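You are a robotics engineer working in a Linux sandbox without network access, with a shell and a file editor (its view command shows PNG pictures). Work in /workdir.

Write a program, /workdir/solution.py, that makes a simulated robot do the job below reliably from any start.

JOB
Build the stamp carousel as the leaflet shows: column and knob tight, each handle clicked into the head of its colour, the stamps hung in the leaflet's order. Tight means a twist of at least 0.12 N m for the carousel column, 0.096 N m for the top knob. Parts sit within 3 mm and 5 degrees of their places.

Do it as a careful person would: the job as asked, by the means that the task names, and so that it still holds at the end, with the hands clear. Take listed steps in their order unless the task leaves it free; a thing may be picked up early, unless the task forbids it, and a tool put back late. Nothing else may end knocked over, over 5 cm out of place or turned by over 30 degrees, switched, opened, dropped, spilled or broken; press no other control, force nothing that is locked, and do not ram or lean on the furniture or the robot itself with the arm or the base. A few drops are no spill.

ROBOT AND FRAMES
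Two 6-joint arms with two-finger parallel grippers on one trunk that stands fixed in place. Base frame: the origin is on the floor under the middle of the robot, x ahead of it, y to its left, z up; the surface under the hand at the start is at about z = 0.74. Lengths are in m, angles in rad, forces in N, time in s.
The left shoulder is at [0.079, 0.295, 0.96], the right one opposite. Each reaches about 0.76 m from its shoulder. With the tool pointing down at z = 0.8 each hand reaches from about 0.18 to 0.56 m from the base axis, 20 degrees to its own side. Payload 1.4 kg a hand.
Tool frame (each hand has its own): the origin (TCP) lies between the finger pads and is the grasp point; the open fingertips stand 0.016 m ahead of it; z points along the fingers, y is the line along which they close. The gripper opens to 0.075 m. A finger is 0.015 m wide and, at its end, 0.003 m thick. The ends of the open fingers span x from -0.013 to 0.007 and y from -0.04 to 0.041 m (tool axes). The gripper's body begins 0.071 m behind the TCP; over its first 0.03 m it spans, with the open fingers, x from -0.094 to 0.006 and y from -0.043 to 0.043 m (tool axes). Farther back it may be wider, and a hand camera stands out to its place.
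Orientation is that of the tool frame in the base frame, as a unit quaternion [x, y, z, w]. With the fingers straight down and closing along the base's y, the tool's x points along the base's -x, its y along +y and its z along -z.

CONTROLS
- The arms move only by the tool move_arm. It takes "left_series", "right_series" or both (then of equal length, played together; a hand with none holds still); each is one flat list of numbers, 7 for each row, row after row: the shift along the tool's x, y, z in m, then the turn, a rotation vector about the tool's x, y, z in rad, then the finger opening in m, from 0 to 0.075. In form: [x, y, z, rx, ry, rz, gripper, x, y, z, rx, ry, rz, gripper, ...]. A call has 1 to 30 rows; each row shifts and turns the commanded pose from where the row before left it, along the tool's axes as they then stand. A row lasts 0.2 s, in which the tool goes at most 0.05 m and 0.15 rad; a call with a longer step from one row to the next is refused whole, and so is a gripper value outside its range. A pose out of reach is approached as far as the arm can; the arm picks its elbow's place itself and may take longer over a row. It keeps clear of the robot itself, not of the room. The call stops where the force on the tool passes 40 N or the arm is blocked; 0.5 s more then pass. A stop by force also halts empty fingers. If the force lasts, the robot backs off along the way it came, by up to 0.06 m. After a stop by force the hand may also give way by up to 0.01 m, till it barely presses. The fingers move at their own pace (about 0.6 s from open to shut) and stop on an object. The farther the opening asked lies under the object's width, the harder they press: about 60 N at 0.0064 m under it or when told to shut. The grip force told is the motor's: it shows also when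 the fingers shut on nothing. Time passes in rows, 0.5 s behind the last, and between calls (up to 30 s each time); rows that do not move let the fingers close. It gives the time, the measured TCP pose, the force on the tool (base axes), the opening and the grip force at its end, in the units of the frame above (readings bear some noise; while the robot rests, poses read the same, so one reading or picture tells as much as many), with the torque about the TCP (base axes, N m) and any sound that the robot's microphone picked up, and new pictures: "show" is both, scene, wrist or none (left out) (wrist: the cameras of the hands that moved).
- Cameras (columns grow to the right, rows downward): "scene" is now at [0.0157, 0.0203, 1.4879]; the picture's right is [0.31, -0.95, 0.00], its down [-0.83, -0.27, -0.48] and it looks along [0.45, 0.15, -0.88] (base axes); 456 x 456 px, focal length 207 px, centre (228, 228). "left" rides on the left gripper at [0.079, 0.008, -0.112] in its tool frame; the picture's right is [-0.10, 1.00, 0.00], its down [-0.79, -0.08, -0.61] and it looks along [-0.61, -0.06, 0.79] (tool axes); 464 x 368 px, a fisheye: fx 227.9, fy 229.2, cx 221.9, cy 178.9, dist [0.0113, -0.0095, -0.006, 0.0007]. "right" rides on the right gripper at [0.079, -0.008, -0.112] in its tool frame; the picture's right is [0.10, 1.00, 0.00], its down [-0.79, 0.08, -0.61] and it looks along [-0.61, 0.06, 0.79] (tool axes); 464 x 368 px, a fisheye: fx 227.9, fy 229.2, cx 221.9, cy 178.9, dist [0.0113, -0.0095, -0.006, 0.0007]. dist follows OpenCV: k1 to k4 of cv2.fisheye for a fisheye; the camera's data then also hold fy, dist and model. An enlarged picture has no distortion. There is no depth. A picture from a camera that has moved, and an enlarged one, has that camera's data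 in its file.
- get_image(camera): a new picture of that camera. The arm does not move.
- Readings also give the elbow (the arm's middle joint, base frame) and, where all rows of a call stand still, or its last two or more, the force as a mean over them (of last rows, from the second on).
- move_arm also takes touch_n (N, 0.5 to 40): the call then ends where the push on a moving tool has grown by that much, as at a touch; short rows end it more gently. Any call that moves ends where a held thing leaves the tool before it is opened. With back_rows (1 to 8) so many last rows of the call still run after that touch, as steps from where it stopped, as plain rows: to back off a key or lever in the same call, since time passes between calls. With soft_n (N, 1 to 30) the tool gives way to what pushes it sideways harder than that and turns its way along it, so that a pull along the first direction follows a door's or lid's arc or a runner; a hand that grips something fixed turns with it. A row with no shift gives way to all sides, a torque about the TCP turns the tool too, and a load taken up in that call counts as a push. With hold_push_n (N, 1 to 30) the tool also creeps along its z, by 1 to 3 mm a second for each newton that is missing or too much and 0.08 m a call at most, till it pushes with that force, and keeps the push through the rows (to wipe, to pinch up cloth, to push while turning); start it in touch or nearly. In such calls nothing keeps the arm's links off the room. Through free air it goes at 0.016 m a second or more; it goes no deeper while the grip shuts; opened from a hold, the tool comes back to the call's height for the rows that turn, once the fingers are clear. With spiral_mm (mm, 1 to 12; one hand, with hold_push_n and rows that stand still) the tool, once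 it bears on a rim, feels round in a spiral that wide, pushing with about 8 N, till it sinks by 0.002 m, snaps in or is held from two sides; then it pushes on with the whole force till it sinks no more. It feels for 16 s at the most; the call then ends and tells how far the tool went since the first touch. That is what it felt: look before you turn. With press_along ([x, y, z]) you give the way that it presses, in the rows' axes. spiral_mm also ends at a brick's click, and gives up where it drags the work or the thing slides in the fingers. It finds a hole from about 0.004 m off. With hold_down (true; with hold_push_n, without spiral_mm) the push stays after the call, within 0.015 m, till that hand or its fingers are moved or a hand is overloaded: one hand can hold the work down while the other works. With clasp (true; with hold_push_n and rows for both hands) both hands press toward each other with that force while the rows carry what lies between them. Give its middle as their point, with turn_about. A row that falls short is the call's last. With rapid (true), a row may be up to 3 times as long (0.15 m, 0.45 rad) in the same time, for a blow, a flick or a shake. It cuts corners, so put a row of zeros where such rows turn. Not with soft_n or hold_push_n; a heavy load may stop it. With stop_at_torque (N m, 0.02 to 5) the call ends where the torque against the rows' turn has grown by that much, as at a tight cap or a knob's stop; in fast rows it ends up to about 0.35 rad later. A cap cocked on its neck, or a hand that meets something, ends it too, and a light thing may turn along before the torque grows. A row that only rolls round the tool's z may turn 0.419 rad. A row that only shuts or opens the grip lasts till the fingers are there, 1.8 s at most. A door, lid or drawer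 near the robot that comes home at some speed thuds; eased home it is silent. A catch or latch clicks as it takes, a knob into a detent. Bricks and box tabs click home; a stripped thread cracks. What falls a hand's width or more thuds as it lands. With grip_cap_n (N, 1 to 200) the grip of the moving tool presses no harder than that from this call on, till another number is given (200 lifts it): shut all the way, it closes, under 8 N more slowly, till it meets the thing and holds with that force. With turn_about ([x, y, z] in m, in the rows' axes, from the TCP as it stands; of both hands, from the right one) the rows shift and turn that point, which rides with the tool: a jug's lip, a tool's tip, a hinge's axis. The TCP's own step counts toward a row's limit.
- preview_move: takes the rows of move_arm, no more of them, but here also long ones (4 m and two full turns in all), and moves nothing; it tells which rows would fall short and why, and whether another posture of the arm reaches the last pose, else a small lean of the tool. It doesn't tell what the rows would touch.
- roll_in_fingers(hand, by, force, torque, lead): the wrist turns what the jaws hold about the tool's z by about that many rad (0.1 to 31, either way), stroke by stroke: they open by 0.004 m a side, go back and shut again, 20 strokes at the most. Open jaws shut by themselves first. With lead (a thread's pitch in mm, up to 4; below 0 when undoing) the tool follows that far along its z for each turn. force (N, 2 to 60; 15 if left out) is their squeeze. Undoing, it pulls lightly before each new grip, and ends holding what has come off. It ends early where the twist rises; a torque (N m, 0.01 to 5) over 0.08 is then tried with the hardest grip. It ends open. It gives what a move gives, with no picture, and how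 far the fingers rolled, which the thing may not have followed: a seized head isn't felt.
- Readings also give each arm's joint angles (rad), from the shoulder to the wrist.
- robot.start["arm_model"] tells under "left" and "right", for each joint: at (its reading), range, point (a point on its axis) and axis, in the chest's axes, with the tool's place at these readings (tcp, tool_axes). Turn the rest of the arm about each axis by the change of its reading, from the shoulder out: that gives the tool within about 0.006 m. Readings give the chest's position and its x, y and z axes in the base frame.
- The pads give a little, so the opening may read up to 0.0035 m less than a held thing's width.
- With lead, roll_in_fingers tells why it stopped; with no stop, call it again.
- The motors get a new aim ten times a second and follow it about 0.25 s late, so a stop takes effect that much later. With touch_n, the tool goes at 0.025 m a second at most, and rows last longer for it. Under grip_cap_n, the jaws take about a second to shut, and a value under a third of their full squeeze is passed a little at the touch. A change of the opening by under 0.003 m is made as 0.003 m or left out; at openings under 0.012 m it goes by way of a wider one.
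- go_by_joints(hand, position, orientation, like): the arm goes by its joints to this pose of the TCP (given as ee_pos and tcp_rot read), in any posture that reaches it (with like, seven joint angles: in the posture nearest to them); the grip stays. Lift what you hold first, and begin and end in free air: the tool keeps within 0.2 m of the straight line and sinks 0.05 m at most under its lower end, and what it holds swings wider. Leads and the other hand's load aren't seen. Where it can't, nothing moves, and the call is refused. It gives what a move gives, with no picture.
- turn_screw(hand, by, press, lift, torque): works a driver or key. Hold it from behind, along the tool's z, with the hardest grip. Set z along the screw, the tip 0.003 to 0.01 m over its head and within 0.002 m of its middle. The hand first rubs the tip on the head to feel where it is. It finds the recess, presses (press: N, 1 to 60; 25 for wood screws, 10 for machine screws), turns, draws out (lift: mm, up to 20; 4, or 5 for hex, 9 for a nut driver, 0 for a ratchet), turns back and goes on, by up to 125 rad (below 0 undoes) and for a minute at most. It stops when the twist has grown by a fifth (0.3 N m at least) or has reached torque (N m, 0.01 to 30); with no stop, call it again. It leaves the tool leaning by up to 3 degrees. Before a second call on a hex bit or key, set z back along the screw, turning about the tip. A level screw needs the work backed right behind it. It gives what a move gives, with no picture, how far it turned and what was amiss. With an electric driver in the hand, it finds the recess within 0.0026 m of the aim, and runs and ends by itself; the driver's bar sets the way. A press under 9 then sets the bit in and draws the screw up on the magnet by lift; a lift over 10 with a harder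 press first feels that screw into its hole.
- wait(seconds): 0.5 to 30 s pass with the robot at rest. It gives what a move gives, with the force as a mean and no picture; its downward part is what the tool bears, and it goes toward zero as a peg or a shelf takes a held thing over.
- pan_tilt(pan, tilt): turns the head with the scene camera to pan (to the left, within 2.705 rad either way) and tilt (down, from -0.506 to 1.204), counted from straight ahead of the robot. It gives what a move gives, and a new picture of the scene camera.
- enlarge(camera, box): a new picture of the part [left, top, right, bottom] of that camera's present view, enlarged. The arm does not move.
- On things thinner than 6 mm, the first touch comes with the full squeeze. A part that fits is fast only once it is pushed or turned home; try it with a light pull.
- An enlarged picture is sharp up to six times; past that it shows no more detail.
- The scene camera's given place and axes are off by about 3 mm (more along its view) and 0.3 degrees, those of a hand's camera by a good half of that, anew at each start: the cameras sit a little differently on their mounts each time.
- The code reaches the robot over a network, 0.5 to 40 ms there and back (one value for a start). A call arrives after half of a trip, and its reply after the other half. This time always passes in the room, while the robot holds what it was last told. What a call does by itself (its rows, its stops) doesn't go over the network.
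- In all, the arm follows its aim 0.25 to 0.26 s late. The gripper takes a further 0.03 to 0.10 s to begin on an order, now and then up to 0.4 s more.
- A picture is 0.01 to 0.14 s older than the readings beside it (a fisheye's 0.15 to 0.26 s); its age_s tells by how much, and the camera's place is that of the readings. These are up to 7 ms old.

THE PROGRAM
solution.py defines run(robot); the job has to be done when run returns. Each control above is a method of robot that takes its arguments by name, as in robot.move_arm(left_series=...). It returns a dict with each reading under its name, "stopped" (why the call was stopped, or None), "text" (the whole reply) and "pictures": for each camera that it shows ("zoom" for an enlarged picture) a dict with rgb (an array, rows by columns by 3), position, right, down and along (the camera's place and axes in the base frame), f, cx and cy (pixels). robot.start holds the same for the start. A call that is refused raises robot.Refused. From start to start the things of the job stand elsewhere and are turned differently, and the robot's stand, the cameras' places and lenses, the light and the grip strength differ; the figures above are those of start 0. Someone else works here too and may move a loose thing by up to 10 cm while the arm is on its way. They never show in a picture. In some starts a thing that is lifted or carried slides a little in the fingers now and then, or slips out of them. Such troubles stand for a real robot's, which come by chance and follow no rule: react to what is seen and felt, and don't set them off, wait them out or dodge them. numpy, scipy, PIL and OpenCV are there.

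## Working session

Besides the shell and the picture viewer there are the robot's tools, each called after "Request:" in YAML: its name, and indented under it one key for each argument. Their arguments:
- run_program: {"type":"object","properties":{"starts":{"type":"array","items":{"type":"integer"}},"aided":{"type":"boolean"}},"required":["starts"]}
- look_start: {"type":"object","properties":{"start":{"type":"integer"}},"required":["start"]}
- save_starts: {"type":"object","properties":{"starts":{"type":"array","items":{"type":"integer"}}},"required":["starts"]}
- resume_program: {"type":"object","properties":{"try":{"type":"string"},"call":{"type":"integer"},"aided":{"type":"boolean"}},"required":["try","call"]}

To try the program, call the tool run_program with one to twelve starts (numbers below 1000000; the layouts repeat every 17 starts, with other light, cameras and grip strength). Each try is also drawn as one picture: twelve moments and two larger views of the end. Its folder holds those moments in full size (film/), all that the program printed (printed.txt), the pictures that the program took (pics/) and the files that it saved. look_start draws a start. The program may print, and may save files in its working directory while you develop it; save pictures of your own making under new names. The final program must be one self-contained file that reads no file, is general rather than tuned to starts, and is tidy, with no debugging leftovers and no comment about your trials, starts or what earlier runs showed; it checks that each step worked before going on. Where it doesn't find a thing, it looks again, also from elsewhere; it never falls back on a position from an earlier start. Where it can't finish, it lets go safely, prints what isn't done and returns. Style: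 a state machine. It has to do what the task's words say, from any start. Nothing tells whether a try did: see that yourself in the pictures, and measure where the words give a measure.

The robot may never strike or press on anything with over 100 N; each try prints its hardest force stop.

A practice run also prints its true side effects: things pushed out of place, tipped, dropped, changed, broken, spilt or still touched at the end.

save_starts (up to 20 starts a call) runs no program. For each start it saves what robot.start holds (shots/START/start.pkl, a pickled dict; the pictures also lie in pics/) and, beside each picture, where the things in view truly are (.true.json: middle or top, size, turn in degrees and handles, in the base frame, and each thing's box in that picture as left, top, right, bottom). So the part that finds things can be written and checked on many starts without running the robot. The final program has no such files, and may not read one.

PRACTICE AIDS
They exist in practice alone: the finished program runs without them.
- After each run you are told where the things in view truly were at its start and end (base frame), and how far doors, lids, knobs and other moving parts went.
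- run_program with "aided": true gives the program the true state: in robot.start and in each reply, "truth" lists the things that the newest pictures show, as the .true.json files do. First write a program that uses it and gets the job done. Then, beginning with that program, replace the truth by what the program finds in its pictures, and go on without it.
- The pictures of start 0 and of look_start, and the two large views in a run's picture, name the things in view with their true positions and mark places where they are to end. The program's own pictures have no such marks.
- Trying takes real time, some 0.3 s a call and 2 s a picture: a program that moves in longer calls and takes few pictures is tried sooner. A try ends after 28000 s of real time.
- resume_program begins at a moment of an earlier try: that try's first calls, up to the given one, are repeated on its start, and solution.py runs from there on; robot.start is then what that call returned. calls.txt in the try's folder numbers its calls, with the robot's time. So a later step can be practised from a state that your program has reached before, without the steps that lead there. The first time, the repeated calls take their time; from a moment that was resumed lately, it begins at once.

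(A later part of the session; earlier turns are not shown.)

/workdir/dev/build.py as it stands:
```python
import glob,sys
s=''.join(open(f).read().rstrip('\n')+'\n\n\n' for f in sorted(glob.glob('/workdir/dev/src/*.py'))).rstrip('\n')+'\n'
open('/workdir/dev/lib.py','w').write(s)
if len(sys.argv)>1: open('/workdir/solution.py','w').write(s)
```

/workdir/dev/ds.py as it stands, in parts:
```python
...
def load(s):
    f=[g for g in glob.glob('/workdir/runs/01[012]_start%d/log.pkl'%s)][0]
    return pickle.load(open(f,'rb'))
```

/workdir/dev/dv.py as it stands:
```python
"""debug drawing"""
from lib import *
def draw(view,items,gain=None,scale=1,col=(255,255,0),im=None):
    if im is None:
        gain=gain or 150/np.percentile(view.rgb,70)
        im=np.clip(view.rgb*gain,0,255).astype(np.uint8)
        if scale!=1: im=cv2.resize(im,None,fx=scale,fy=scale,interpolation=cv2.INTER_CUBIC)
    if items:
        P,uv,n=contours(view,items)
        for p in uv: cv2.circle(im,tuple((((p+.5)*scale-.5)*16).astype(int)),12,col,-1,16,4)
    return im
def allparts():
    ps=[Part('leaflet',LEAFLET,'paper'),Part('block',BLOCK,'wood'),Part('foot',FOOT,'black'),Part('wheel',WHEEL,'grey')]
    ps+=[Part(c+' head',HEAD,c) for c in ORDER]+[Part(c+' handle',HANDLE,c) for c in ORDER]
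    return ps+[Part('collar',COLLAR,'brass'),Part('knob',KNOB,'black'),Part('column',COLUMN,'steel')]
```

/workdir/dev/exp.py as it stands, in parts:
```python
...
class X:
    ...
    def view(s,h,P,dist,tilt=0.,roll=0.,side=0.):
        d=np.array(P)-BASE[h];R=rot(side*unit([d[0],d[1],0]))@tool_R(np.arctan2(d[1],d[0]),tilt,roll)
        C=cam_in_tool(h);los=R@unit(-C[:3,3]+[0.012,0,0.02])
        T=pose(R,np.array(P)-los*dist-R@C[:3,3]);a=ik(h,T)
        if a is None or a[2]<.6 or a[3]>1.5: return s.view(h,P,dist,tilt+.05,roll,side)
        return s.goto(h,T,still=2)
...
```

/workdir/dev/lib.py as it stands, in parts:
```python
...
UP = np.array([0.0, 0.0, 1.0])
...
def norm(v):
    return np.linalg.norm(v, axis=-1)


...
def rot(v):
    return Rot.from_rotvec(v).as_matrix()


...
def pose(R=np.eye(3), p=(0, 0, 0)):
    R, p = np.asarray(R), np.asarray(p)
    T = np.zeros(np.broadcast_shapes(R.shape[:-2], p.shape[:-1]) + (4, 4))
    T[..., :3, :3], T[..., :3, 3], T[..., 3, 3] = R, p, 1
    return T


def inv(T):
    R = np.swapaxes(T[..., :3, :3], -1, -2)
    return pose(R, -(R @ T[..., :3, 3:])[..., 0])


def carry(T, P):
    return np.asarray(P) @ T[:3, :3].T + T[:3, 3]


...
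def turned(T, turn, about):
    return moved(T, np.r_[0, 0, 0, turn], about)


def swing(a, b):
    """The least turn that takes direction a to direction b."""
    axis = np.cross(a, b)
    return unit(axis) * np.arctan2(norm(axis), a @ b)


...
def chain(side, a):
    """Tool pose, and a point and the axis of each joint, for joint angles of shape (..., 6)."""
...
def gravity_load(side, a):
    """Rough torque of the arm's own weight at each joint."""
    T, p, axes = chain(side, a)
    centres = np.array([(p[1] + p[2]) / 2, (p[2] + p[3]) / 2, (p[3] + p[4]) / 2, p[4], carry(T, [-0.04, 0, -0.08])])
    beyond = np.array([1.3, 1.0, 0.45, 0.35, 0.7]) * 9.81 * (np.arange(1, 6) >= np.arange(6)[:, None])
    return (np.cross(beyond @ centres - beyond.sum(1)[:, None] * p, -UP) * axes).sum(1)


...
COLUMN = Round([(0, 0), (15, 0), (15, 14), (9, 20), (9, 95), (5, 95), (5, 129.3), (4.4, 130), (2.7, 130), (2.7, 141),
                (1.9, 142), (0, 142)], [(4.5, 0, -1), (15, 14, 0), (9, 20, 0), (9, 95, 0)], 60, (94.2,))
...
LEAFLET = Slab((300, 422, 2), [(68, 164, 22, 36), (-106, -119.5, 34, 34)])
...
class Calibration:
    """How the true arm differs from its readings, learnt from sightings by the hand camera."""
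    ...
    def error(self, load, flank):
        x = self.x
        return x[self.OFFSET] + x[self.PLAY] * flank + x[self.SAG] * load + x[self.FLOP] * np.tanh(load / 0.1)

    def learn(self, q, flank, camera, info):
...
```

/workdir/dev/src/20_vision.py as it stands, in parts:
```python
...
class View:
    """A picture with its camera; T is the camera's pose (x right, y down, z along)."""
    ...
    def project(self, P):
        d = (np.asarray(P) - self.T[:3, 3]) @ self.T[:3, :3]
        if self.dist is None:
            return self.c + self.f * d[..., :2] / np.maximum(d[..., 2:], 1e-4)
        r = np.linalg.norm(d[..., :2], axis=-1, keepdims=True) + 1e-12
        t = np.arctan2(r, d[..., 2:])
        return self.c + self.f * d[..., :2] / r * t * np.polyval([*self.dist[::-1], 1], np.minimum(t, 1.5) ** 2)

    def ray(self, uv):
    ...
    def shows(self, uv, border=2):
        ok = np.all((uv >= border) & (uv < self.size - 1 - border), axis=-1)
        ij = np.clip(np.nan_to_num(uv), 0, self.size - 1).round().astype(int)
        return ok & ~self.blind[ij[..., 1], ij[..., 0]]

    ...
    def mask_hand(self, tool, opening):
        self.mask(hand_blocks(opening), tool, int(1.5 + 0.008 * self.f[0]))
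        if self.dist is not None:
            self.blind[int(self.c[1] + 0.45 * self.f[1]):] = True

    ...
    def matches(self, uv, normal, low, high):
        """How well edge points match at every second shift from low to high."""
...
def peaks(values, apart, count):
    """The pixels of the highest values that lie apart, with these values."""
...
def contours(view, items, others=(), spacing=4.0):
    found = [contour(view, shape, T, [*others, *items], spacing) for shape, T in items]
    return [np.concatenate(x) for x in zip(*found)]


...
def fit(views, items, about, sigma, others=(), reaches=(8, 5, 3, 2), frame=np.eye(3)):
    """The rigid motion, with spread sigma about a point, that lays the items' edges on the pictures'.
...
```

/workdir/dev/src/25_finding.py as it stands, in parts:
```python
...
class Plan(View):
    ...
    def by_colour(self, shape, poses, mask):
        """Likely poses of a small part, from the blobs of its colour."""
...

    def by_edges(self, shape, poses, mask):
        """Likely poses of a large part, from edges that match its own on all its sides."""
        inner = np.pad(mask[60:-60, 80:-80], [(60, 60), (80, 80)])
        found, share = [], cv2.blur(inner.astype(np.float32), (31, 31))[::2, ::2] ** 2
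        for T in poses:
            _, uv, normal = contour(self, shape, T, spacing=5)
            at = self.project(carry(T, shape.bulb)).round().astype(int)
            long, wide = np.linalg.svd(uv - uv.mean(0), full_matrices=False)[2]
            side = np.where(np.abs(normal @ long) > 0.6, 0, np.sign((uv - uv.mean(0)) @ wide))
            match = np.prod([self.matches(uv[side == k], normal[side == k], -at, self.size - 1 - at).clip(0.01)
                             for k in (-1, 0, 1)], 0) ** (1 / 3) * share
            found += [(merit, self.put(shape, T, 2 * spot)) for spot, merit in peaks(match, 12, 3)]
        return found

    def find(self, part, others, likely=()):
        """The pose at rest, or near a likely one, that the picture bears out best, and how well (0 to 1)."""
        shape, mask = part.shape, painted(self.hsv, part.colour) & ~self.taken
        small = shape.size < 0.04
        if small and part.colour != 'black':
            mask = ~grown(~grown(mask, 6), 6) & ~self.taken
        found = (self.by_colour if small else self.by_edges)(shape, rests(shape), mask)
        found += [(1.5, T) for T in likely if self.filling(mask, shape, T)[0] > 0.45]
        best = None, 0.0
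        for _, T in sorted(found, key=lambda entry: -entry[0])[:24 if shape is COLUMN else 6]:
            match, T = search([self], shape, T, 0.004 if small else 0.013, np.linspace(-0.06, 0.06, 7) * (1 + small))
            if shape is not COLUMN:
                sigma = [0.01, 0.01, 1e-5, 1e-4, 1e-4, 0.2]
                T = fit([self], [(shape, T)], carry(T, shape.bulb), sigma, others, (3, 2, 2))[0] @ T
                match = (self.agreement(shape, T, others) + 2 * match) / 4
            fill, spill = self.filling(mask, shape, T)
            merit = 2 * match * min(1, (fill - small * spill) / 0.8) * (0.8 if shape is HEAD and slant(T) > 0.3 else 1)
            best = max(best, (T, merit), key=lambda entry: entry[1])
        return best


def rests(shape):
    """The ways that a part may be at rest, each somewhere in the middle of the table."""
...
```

View /workdir/tmp/m.png

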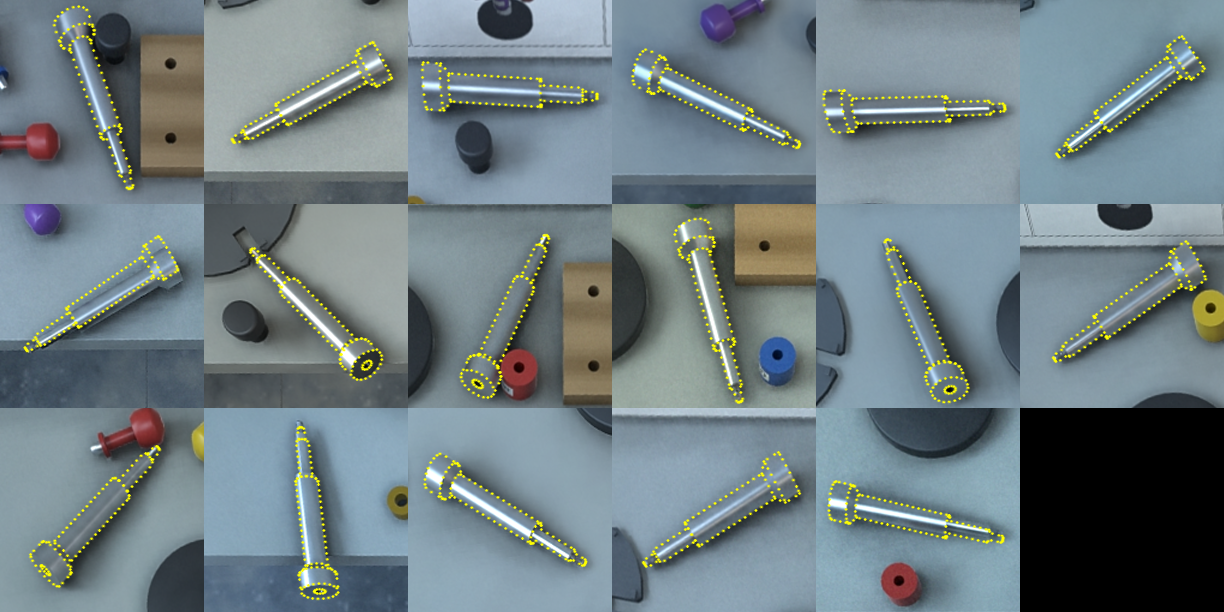

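```bash
cd /workdir/dev; python3 - <<'E'
s=open('src/25_finding.py').read()
s=s.replace('''    def by_edges(self, shape, poses, mask):''','''    def by_edges(self, shape, poses, mask, others):''')
s=s.replace('''        for T in poses:
            _, uv''','''        if shape is COLUMN:
            spots = self.project([T[:3, 3] for other, T in others if other is not LEAFLET]).astype(np.int32)
            away = cv2.distanceTransform(cv2.fillConvexPoly(np.ones_like(mask, np.uint8), cv2.convexHull(spots), 0), cv2.DIST_L2, 3)
            share /= 1 + (away[::2, ::2] * self.PIXEL / 0.12) ** 4
        for T in poses:
            _, uv''')
s=s.replace("found = (self.by_colour if small else self.by_edges)(shape, rests(shape), mask)","found = self.by_colour(shape, rests(shape), mask) if small else self.by_edges(shape, rests(shape), mask, others)")
open('src/25_finding.py','w').write(s)
s=open('src/20_vision.py').read()
s+='''

def locate(view, items, others, reach):
    """Correct a camera's pose, which may be off by so many pixels, by the things that it shows."""
    def turn_to(roll):
        view.T = given @ pose(rot(UP * roll))
        _, uv, normal = contours(view, items, others)
        near = np.array([reach, reach])
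        spot, match = peaks(view.matches(uv, normal, -near, near), 1, 1)[0]
        if not len(uv):
            return 0.0, given
        return match, turned(view.T, swing(view.ray(uv.mean(0) + 2 * spot - near), view.ray(uv.mean(0))), view.T[:3, 3])

    given = view.T
    starts = [turn_to(roll) for roll in np.linspace(-0.12, 0.12, 9)] if reach > 8 else [(1, given)]
    best = given, 0.0, np.zeros((6, 6))
    for _, view.T in sorted(starts, key=lambda entry: -entry[0])[:3]:
        sigma = np.repeat([0.015, 0.05] if reach > 8 else [0.003, 0.01], 3)
        M, support, H = fit([view], items, view.T[:3, 3], sigma, others, (12, 10, 8, 5, 3, 2, 2) if reach > 8 else (5, 3, 2, 2))
        best = max(best, (inv(M) @ view.T, support, 9 * H), key=lambda entry: entry[1])
    view.T = best[0]
    return best[1:]
'''
open('src/20_vision.py','w').write(s)
E
python3 build.py;  OMP_NUM_THREADS=1 python3 t.py $(seq 0 16) > ../tmp/det.txt &
cat > calb.py <<'E'
from dv import *; from ds import *; from pl import *
import sys,time
np.set_printoptions(precision=1,suppress=True,linewidth=200)
def run(s):
    L=load(s);M=dict(pickle.load(open('/workdir/tmp/map_%d.pkl'%s,'rb')));ps=allparts()
    items=[(p.shape,M[p.name]) for p in ps if p.name not in('leaflet','column')];others=[(COLUMN,M['column']),(LEAFLET,M['leaflet'])]
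    out={}
    for h in ('left','right'):
        C=Calibration(h);txt=[];t=time.time()
        for k,p in enumerate([p for p in L if p.get('hand')==h]):
            tool=C.base@chain(h,p['q']+C.error(gravity_load(h,p['q']),p['flank']))[0]
            v=View(p,tool@C.mount);v.mask_hand(tool,p['open'])
            sup,info=locate(v,items,others,40 if k<2 else 20 if k<4 else 12)
            e=norm(carry(v.T@inv(C.mount),[0,0,0])-tool[:3,3])*1000
            txt.append('%.0f/%.1f'%(100*sup,e))
            if sup>.5: C.learn(p['q'],p['flank'],v.T,info)
        res=[];loo=[]
        for i,(q,f,l,cam,info) in enumerate(C.sightings):
            tool=C.base@chain(h,q+C.error(l,f))[0];res.append(norm((cam@inv(C.mount))[:3,3]-tool[:3,3])*1000)
        print(s,h[0],'%.0fs'%(time.time()-t),' '.join(txt),'| res',np.array(res));out[h]=C.sightings,C.x
    pickle.dump(out,open('/workdir/tmp/cal_%d.pkl'%s,'wb'))
for s in map(int,sys.argv[1:]): run(s)
E
wait; grep -c '!' ../tmp/det.txt; tail -4 ../tmp/det.txt; (OMP_NUM_THREADS=1 python3 calb.py $(seq 0 8) > ../tmp/a.txt & OMP_NUM_THREADS=1 python3 calb.py $(seq 9 16) > ../tmp/b.txt; wait); cat ../tmp/a.txt ../tmp/b.txt
```

```text
0
15 11.7s 91 103 105 82 91 100 101 77 76 82 73 76 80 60 81 81 104 97 46
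16 11.4s 95 95 105 84 98 96 95 87 82 87 72 76 79 66 65 69 100 91 37
[1.7 1.  0.1 1.1 0.2 0.3 0.2 0.2 0.2 0.2 0.3 0.3 0.3 0.3 0.3 0.3 0.1 0.1
 3.6]
0 l 11s 85/2.4 85/0.9 87/3.0 93/2.4 85/2.6 85/1.9 81/1.3 85/1.2 | res [0.9 1.3 0.6 1.1 0.1 0.6 0.5 0.6]
0 r 10s 93/5.0 91/5.0 94/4.6 94/2.0 92/3.3 84/1.5 93/1.0 91/1.7 | res [1.6 0.5 0.5 1.4 0.2 0.6 0.5 1.1]
1 l 10s 94/2.3 96/0.8 94/5.5 99/2.2 88/2.0 90/1.6 82/1.0 88/1.0 | res [0.8 0.5 0.5 0.9 0.2 0.4 0.6 0.5]
1 r 11s 92/4.0 86/4.0 96/6.8 90/2.2 94/1.2 88/1.3 96/1.3 89/1.8 | res [1.2 0.3 0.4 0.3 0.3 0.5 0.4 0.8]
2 l 11s 90/6.8 92/2.9 92/11.4 95/3.2 88/3.5 90/1.2 86/0.9 89/1.0 | res [0.6 1.  0.3 0.3 0.9 0.4 0.4 0.6]
2 r 11s 90/7.2 90/3.2 96/3.1 91/3.7 93/3.4 89/2.0 93/1.5 93/0.5 | res [1.  0.6 0.8 1.3 0.4 0.6 0.9 0.3]
3 l 11s 85/6.2 81/2.5 86/2.7 92/3.6 87/2.3 85/0.8 85/0.7 86/0.4 | res [0.4 0.9 0.5 1.7 0.7 0.5 0.5 0.2]
3 r 11s 93/5.3 90/4.6 96/3.3 91/2.7 93/3.5 89/1.8 94/1.9 91/1.7 | res [1.3 0.7 1.3 1.1 0.6 1.3 0.6 0.8]
4 l 11s 88/4.8 94/4.3 92/3.6 92/3.0 90/6.1 79/2.0 85/1.8 90/1.7 | res [0.9 0.7 1.3 0.3 0.8 1.5 0.7 0.7]
4 r 11s 89/5.7 92/4.3 94/0.4 92/2.0 87/4.6 86/1.9 91/0.2 85/1.2 | res [0.7 0.7 0.4 0.5 0.7 1.  0.2 0.5]
5 l 11s 95/3.9 91/2.6 94/5.2 97/3.8 92/3.9 91/2.2 88/0.9 91/0.9 | res [1.3 0.9 0.6 0.9 0.6 0.6 0.5 0.6]
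5 r 11s 92/5.7 94/5.2 93/2.0 93/2.6 93/5.0 81/0.9 93/1.1 93/1.6 | res [1.  0.6 0.5 0.5 0.6 0.7 0.4 0.8]
6 l 11s 87/6.0 95/5.4 90/3.4 95/1.1 88/2.0 86/2.0 89/1.1 96/0.4 | res [0.3 0.7 0.4 0.6 0.5 0.9 0.7 0.3]
6 r 10s 95/2.2 95/2.6 96/6.7 93/1.1 92/3.3 86/2.5 95/0.7 84/0.9 | res [0.7 1.  0.6 0.8 0.2 1.1 0.2 0.5]
7 l 10s 92/1.0 87/1.3 92/6.4 94/2.2 87/1.9 92/0.9 88/1.2 91/1.4 | res [0.1 1.1 0.2 0.7 0.4 0.4 0.6 0.7]
7 r 10s 91/1.7 91/2.7 97/5.2 88/2.7 90/4.7 84/1.0 95/0.2 90/1.2 | res [1.1 0.6 0.4 1.3 0.7 0.4 0.2 0.7]
8 l 10s 86/4.4 94/2.5 93/2.3 94/2.2 88/5.0 88/2.1 85/0.1 92/1.5 | res [1.4 1.3 0.3 0.5 0.3 0.6 0.4 0.8]
8 r 10s 92/2.1 90/2.5 95/5.2 92/3.3 93/4.3 81/1.5 91/1.3 87/0.9 | res [1.7 1.  0.4 0.3 0.7 0.4 0.6 0.6]
9 l 11s 89/7.9 93/3.1 90/4.0 96/2.4 92/3.0 92/1.2 92/1.5 91/1.9 | res [0.8 0.7 1.  0.5 0.5 0.4 1.  1.3]
9 r 11s 88/10.4 86/7.6 92/6.9 85/1.5 89/3.1 91/2.0 94/1.1 92/2.0 | res [1.8 0.6 0.5 0.7 0.3 1.1 0.5 1.2]
10 l 11s 89/7.8 96/0.9 88/6.7 89/2.3 92/1.8 89/1.4 85/1.8 90/1.4 | res [0.1 1.1 0.3 0.7 0.4 0.5 1.2 0.6]
10 r 11s 93/6.8 93/4.0 93/3.8 92/1.4 91/1.4 88/0.9 94/1.0 88/2.0 | res [0.6 0.5 0.8 0.4 0.3 0.2 0.5 1.1]
11 l 11s 90/2.9 89/1.2 90/7.0 91/3.8 86/3.7 85/0.7 84/1.4 91/1.3 | res [0.7 0.8 0.7 0.7 0.7 0.1 0.6 0.6]
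11 r 11s 94/2.1 94/1.5 95/4.7 95/2.7 88/3.8 88/1.4 94/1.2 88/1.2 | res [0.6 0.5 0.6 0.8 0.8 1.3 0.6 0.7]
12 l 11s 93/6.0 93/3.0 96/4.0 97/2.7 94/6.2 87/2.2 89/0.3 92/0.7 | res [1.4 1.  0.4 0.8 0.5 0.7 0.5 0.4]
12 r 11s 94/6.5 93/4.7 91/9.4 93/3.4 90/5.3 88/2.1 93/1.5 87/0.7 | res [0.4 1.1 0.5 0.8 1.  1.3 0.4 0.4]
13 l 11s 93/5.6 92/0.5 90/2.7 95/2.8 93/3.3 91/1.8 88/2.2 93/1.8 | res [0.5 0.8 0.2 1.  0.9 1.2 1.2 0.9]
13 r 11s 89/5.8 95/3.7 95/3.6 91/3.5 95/3.1 84/0.9 94/1.0 93/1.7 | res [0.7 1.1 0.6 1.8 0.5 0.3 0.3 0.8]
14 l 10s 90/6.3 90/1.7 91/5.7 97/5.4 90/3.4 86/0.7 85/2.0 94/1.5 | res [0.9 0.6 0.8 1.5 0.9 0.4 1.2 0.9]
14 r 11s 89/6.9 92/5.1 92/2.3 87/1.7 92/4.1 88/0.9 93/0.9 84/1.3 | res [0.9 0.8 0.4 0.4 0.6 0.8 0.7 0.7]
15 l 11s 95/5.8 88/4.2 91/5.0 96/2.6 90/5.0 91/1.3 91/1.1 89/1.3 | res [0.8 0.7 0.5 1.1 0.5 0.5 0.7 0.8]
15 r 10s 88/6.2 93/3.8 94/10.7 96/2.9 91/5.1 86/1.1 92/0.8 94/1.3 | res [1.2 0.9 0.5 0.7 1.1 0.7 0.3 0.7]
16 l 10s 89/6.9 91/4.0 91/3.5 93/2.5 87/3.7 91/1.4 88/1.0 91/1.4 | res [1.4 1.1 0.6 0.2 0.4 0.4 0.5 0.9]
16 r 10s 90/6.7 92/1.2 90/5.1 91/3.3 91/2.9 89/1.6 90/1.4 91/2.8 | res [1.3 0.1 0.4 0.7 0.3 0.7 0.7 2.1]
```

```bash
cd /workdir; ls dev dev/src; wc -l dev/src/*.py; cat dev/src/00*.py dev/src/10_geometry.py
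```

```text
dev:
__pycache__
build.py
calb.py
colb.py
colb2.py
ds.py
dv.py
exp.py
hand.py
kin.py
kin0.py
lib.py
pl.py
rect.py
shapefit.py
shapes.py
src
t.py
t2.py
t3.py
vis.py

dev/src:
10_geometry.py
15_shapes.py
20_vision.py
25_finding.py
30_arm.py
  188 dev/src/10_geometry.py
  181 dev/src/15_shapes.py
  258 dev/src/20_vision.py
  137 dev/src/25_finding.py
  187 dev/src/30_arm.py
  951 total
from functools import cached_property

import cv2
import numpy as np
from scipy.spatial.transform import Rotation as Rot

TABLE = 0.74
UP = np.array([0.0, 0.0, 1.0])


# ---------------------------------------------------------------- geometry

def norm(v):
    return np.linalg.norm(v, axis=-1)


def unit(v):
    v = np.asarray(v, float)
    return v / np.maximum(norm(v), 1e-12)[..., None]


def flat(v):
    return np.asarray(v, float) * [1, 1, 0]


def bearing(angle):
    return np.stack([np.cos(angle), np.sin(angle), 0 * np.asarray(angle, float)], -1)


def rot(v):
    return Rot.from_rotvec(v).as_matrix()


def rotvec(R):
    return Rot.from_matrix(R).as_rotvec()


def pose(R=np.eye(3), p=(0, 0, 0)):
    R, p = np.asarray(R), np.asarray(p)
    T = np.zeros(np.broadcast_shapes(R.shape[:-2], p.shape[:-1]) + (4, 4))
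    T[..., :3, :3], T[..., :3, 3], T[..., 3, 3] = R, p, 1
    return T


def inv(T):
    R = np.swapaxes(T[..., :3, :3], -1, -2)
    return pose(R, -(R @ T[..., :3, 3:])[..., 0])


def carry(T, P):
    return np.asarray(P) @ T[:3, :3].T + T[:3, 3]


def shifted(T, by):
    return pose(p=by) @ T


def moved(T, twist, about):
    """T after a shift (twist[:3]) and a turn (twist[3:]) about a point."""
    R = rot(twist[3:])
    return pose(R, about + twist[:3] - R @ about) @ T


def turned(T, turn, about):
    return moved(T, np.r_[0, 0, 0, turn], about)


def swing(a, b):
    """The least turn that takes direction a to direction b."""
    axis = np.cross(a, b)
    return unit(axis) * np.arctan2(norm(axis), a @ b)


def slant(T):
    return np.arccos(np.clip(T[2, 2], -1, 1))


def slide(A, B, about=(0, 0, 0), step=0.01):
    """Poses from A to B, with a point (in their own frame) on a straight line."""
    turn = rotvec(B[:3, :3] @ A[:3, :3].T)
    p, q = carry(A, about), carry(B, about)
    count = int(max(norm(q - p) / step, norm(turn) / (8 * step))) + 1
    return np.array([moved(A, np.r_[q - p, turn] * t, p) for t in np.arange(1, count + 1) / count])


# ---------------------------------------------------------------- kinematics

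SHOULDER = {'left': np.array([0.06, 0.3, 0.96]), 'right': np.array([0.06, -0.3, 0.96])}
UPPER, FORE, FORE_BEND = 0.264, np.hypot(0.245, 0.06), np.arctan2(0.06, 0.245)
WRIST, HAND = 0.074, np.array([0.044, 0.0, 0.1663])
LOWEST = np.array([-2.5, -1.536, 0.42, -1.536, -1.536, -2.059])
HIGHEST = np.array([2.5, 2.059, 3.054, 1.536, 1.536, 2.059])


def chain(side, a):
    """Tool pose, and a point and the axis of each joint, for joint angles of shape (..., 6)."""
    a = np.asarray(a, float)
    out, across = bearing(a[..., 0]), bearing(a[..., 0] + np.pi / 2)
    a2, a3, a4, a5, a6 = (a[..., j, None] for j in range(1, 6))

    def ray(angle):
        return np.sin(angle) * out + np.cos(angle) * UP

    shoulder = SHOULDER[side] + 0.02 * out
    elbow = shoulder + UPPER * ray(a2)
    wrist = elbow + FORE * ray(a2 + a3 - FORE_BEND)
    u, k = ray(a2 + a3 + a4), ray(a2 + a3 + a4 - np.pi / 2)
    centre = wrist + WRIST * u
    z = np.cos(a5) * u + np.sin(a5) * across
    x = -np.cos(a6) * k - np.sin(a6) * (np.cos(a5) * across - np.sin(a5) * u)
    R = np.stack([x, np.cross(z, x), z], -1)
    points = np.stack([SHOULDER[side] + 0 * out, shoulder, elbow, wrist, centre, centre], -2)
    return pose(R, centre + R @ HAND), points, np.stack([UP + 0 * out, across, across, across, k, -z], -2)


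def jacobian(side, a, point=None):
    T, points, axes = chain(side, a)
    return np.vstack([np.cross(axes, (T[:3, 3] if point is None else point) - points).T, axes.T])


def inverse_chain(side, T):
    """Elbow-up joint angles for tool poses of shape (..., 4, 4); NaN where out of reach."""
    x, z = T[..., :3, 0], T[..., :3, 2]
    d = T[..., :3, 3] - T[..., :3, :3] @ HAND - SHOULDER[side]
    a1 = np.arctan2(d[..., 1], d[..., 0])
    out, across = bearing(a1), bearing(a1 + np.pi / 2)
    a5 = np.arcsin(np.clip((z * across).sum(-1), -1, 1))
    pitch = np.arctan2((z * out).sum(-1), z[..., 2]) % (2 * np.pi)
    s, c = np.sin(pitch), np.cos(pitch)
    r, h = (d * out).sum(-1) - 0.02 - WRIST * s, d[..., 2] - WRIST * c
    cosine = (r * r + h * h - UPPER ** 2 - FORE ** 2) / (2 * UPPER * FORE)
    bend = np.arccos(np.where(np.abs(cosine) <= 1, cosine, np.nan))
    a2 = np.arctan2(r, h) - np.arctan2(FORE * np.sin(bend), UPPER + FORE * cosine)
    xo, xa, xu = (x * out).sum(-1), (x * across).sum(-1), x[..., 2]
    a6 = np.arctan2(np.sin(a5) * (s * xo + c * xu) - np.cos(a5) * xa, c * xo - s * xu)
    return np.stack([a1, a2, bend + FORE_BEND, pitch - a2 - bend - FORE_BEND, a5, a6], -1)


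def gravity_load(side, a):
    """Rough torque of the arm's own weight at each joint."""
    T, p, axes = chain(side, a)
    centres = np.array([(p[1] + p[2]) / 2, (p[2] + p[3]) / 2, (p[3] + p[4]) / 2, p[4], carry(T, [-0.04, 0, -0.08])])
    beyond = np.array([1.3, 1.0, 0.45, 0.35, 0.7]) * 9.81 * (np.arange(1, 6) >= np.arange(6)[:, None])
    return (np.cross(beyond @ centres - beyond.sum(1)[:, None] * p, -UP) * axes).sum(1)


def read_joints(side, reply):
    """Motor angles, sharpened by the finer readings of the tool and the elbow."""
    s, q = (1 if side == 'right' else -1), reply[side + '_joint angles']
    q = np.array([s * q[0], q[1], q[3], q[4], s * (np.pi / 2 - q[5]), -s * q[6]])
    T, points, axes = chain(side, q)
    J, elbow = jacobian(side, q), np.zeros((3, 6))
    elbow[:, :2] = np.cross(axes[:2], points[2] - points[:2]).T
    turn = rotvec(Rot.from_quat(reply[side + '_tcp_rot']).as_matrix() @ T[:3, :3].T)
    A = np.vstack([7 * J[:3], J[3:], 7 * elbow, np.eye(6)])
    b = np.r_[7 * (reply[side + '_ee_pos'] - T[:3, 3]), turn, 7 * (reply[side + '_elbow'] - points[2]), np.zeros(6)]
    return q + np.linalg.lstsq(A, b, rcond=None)[0]


def camera_mount(side):
    s = 1 if side == 'left' else -1
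    right, along = unit([-0.0975 * s, 0.9952, 0]), np.array([-0.6094, -0.0597 * s, 0.7906])
    along = unit(along - right * (right @ along))
    return pose(np.column_stack([right, np.cross(along, right), along]), [0.079, 0.0077 * s, -0.1127])


def tool_axes(heading, lean=0.0):
    """Tool pointing down, its camera on the side away from the heading, its tip leaning to the heading."""
    heading, lean = np.broadcast_arrays(np.asarray(heading, float), np.asarray(lean, float))
    y = bearing(heading + np.pi / 2)
    z = np.sin(lean)[..., None] * bearing(heading) - np.cos(lean)[..., None] * UP
    return np.stack([np.cross(y, z), y, z], -1)


# Slices through a finger: z, x of its front and back edge, y of its inner and outer face.
FINGER = np.array([(16, 4, -6, 0, 2.5), (5, 5, -12, 0, 4.5), (-10, 5, -21, 0, 8), (-33, 6, -49, 1, 19),
                   (-50, 6, -84, 2, 27), (-62, 6, -97, 2, 29)]) / 1000


def hand_blocks(opening):
    """The hand as convex blocks of corner points, in the tool frame."""
    blocks = [np.array([(x, y, z) for x in (0.006, -0.097) for y in (-0.055, 0.055) for z in (-0.06, -0.085)])]
    for s in (1, -1):
        rings = [[(x, s * (opening / 2 + y), z) for x in (x0, x1) for y in (y0, y1)] for z, x0, x1, y0, y1 in FINGER]
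        blocks += [np.array(a + b) for a, b in zip(rings, rings[1:])]
    return blocks

cat: 'dev/src/00*.py': No such file or directory
```

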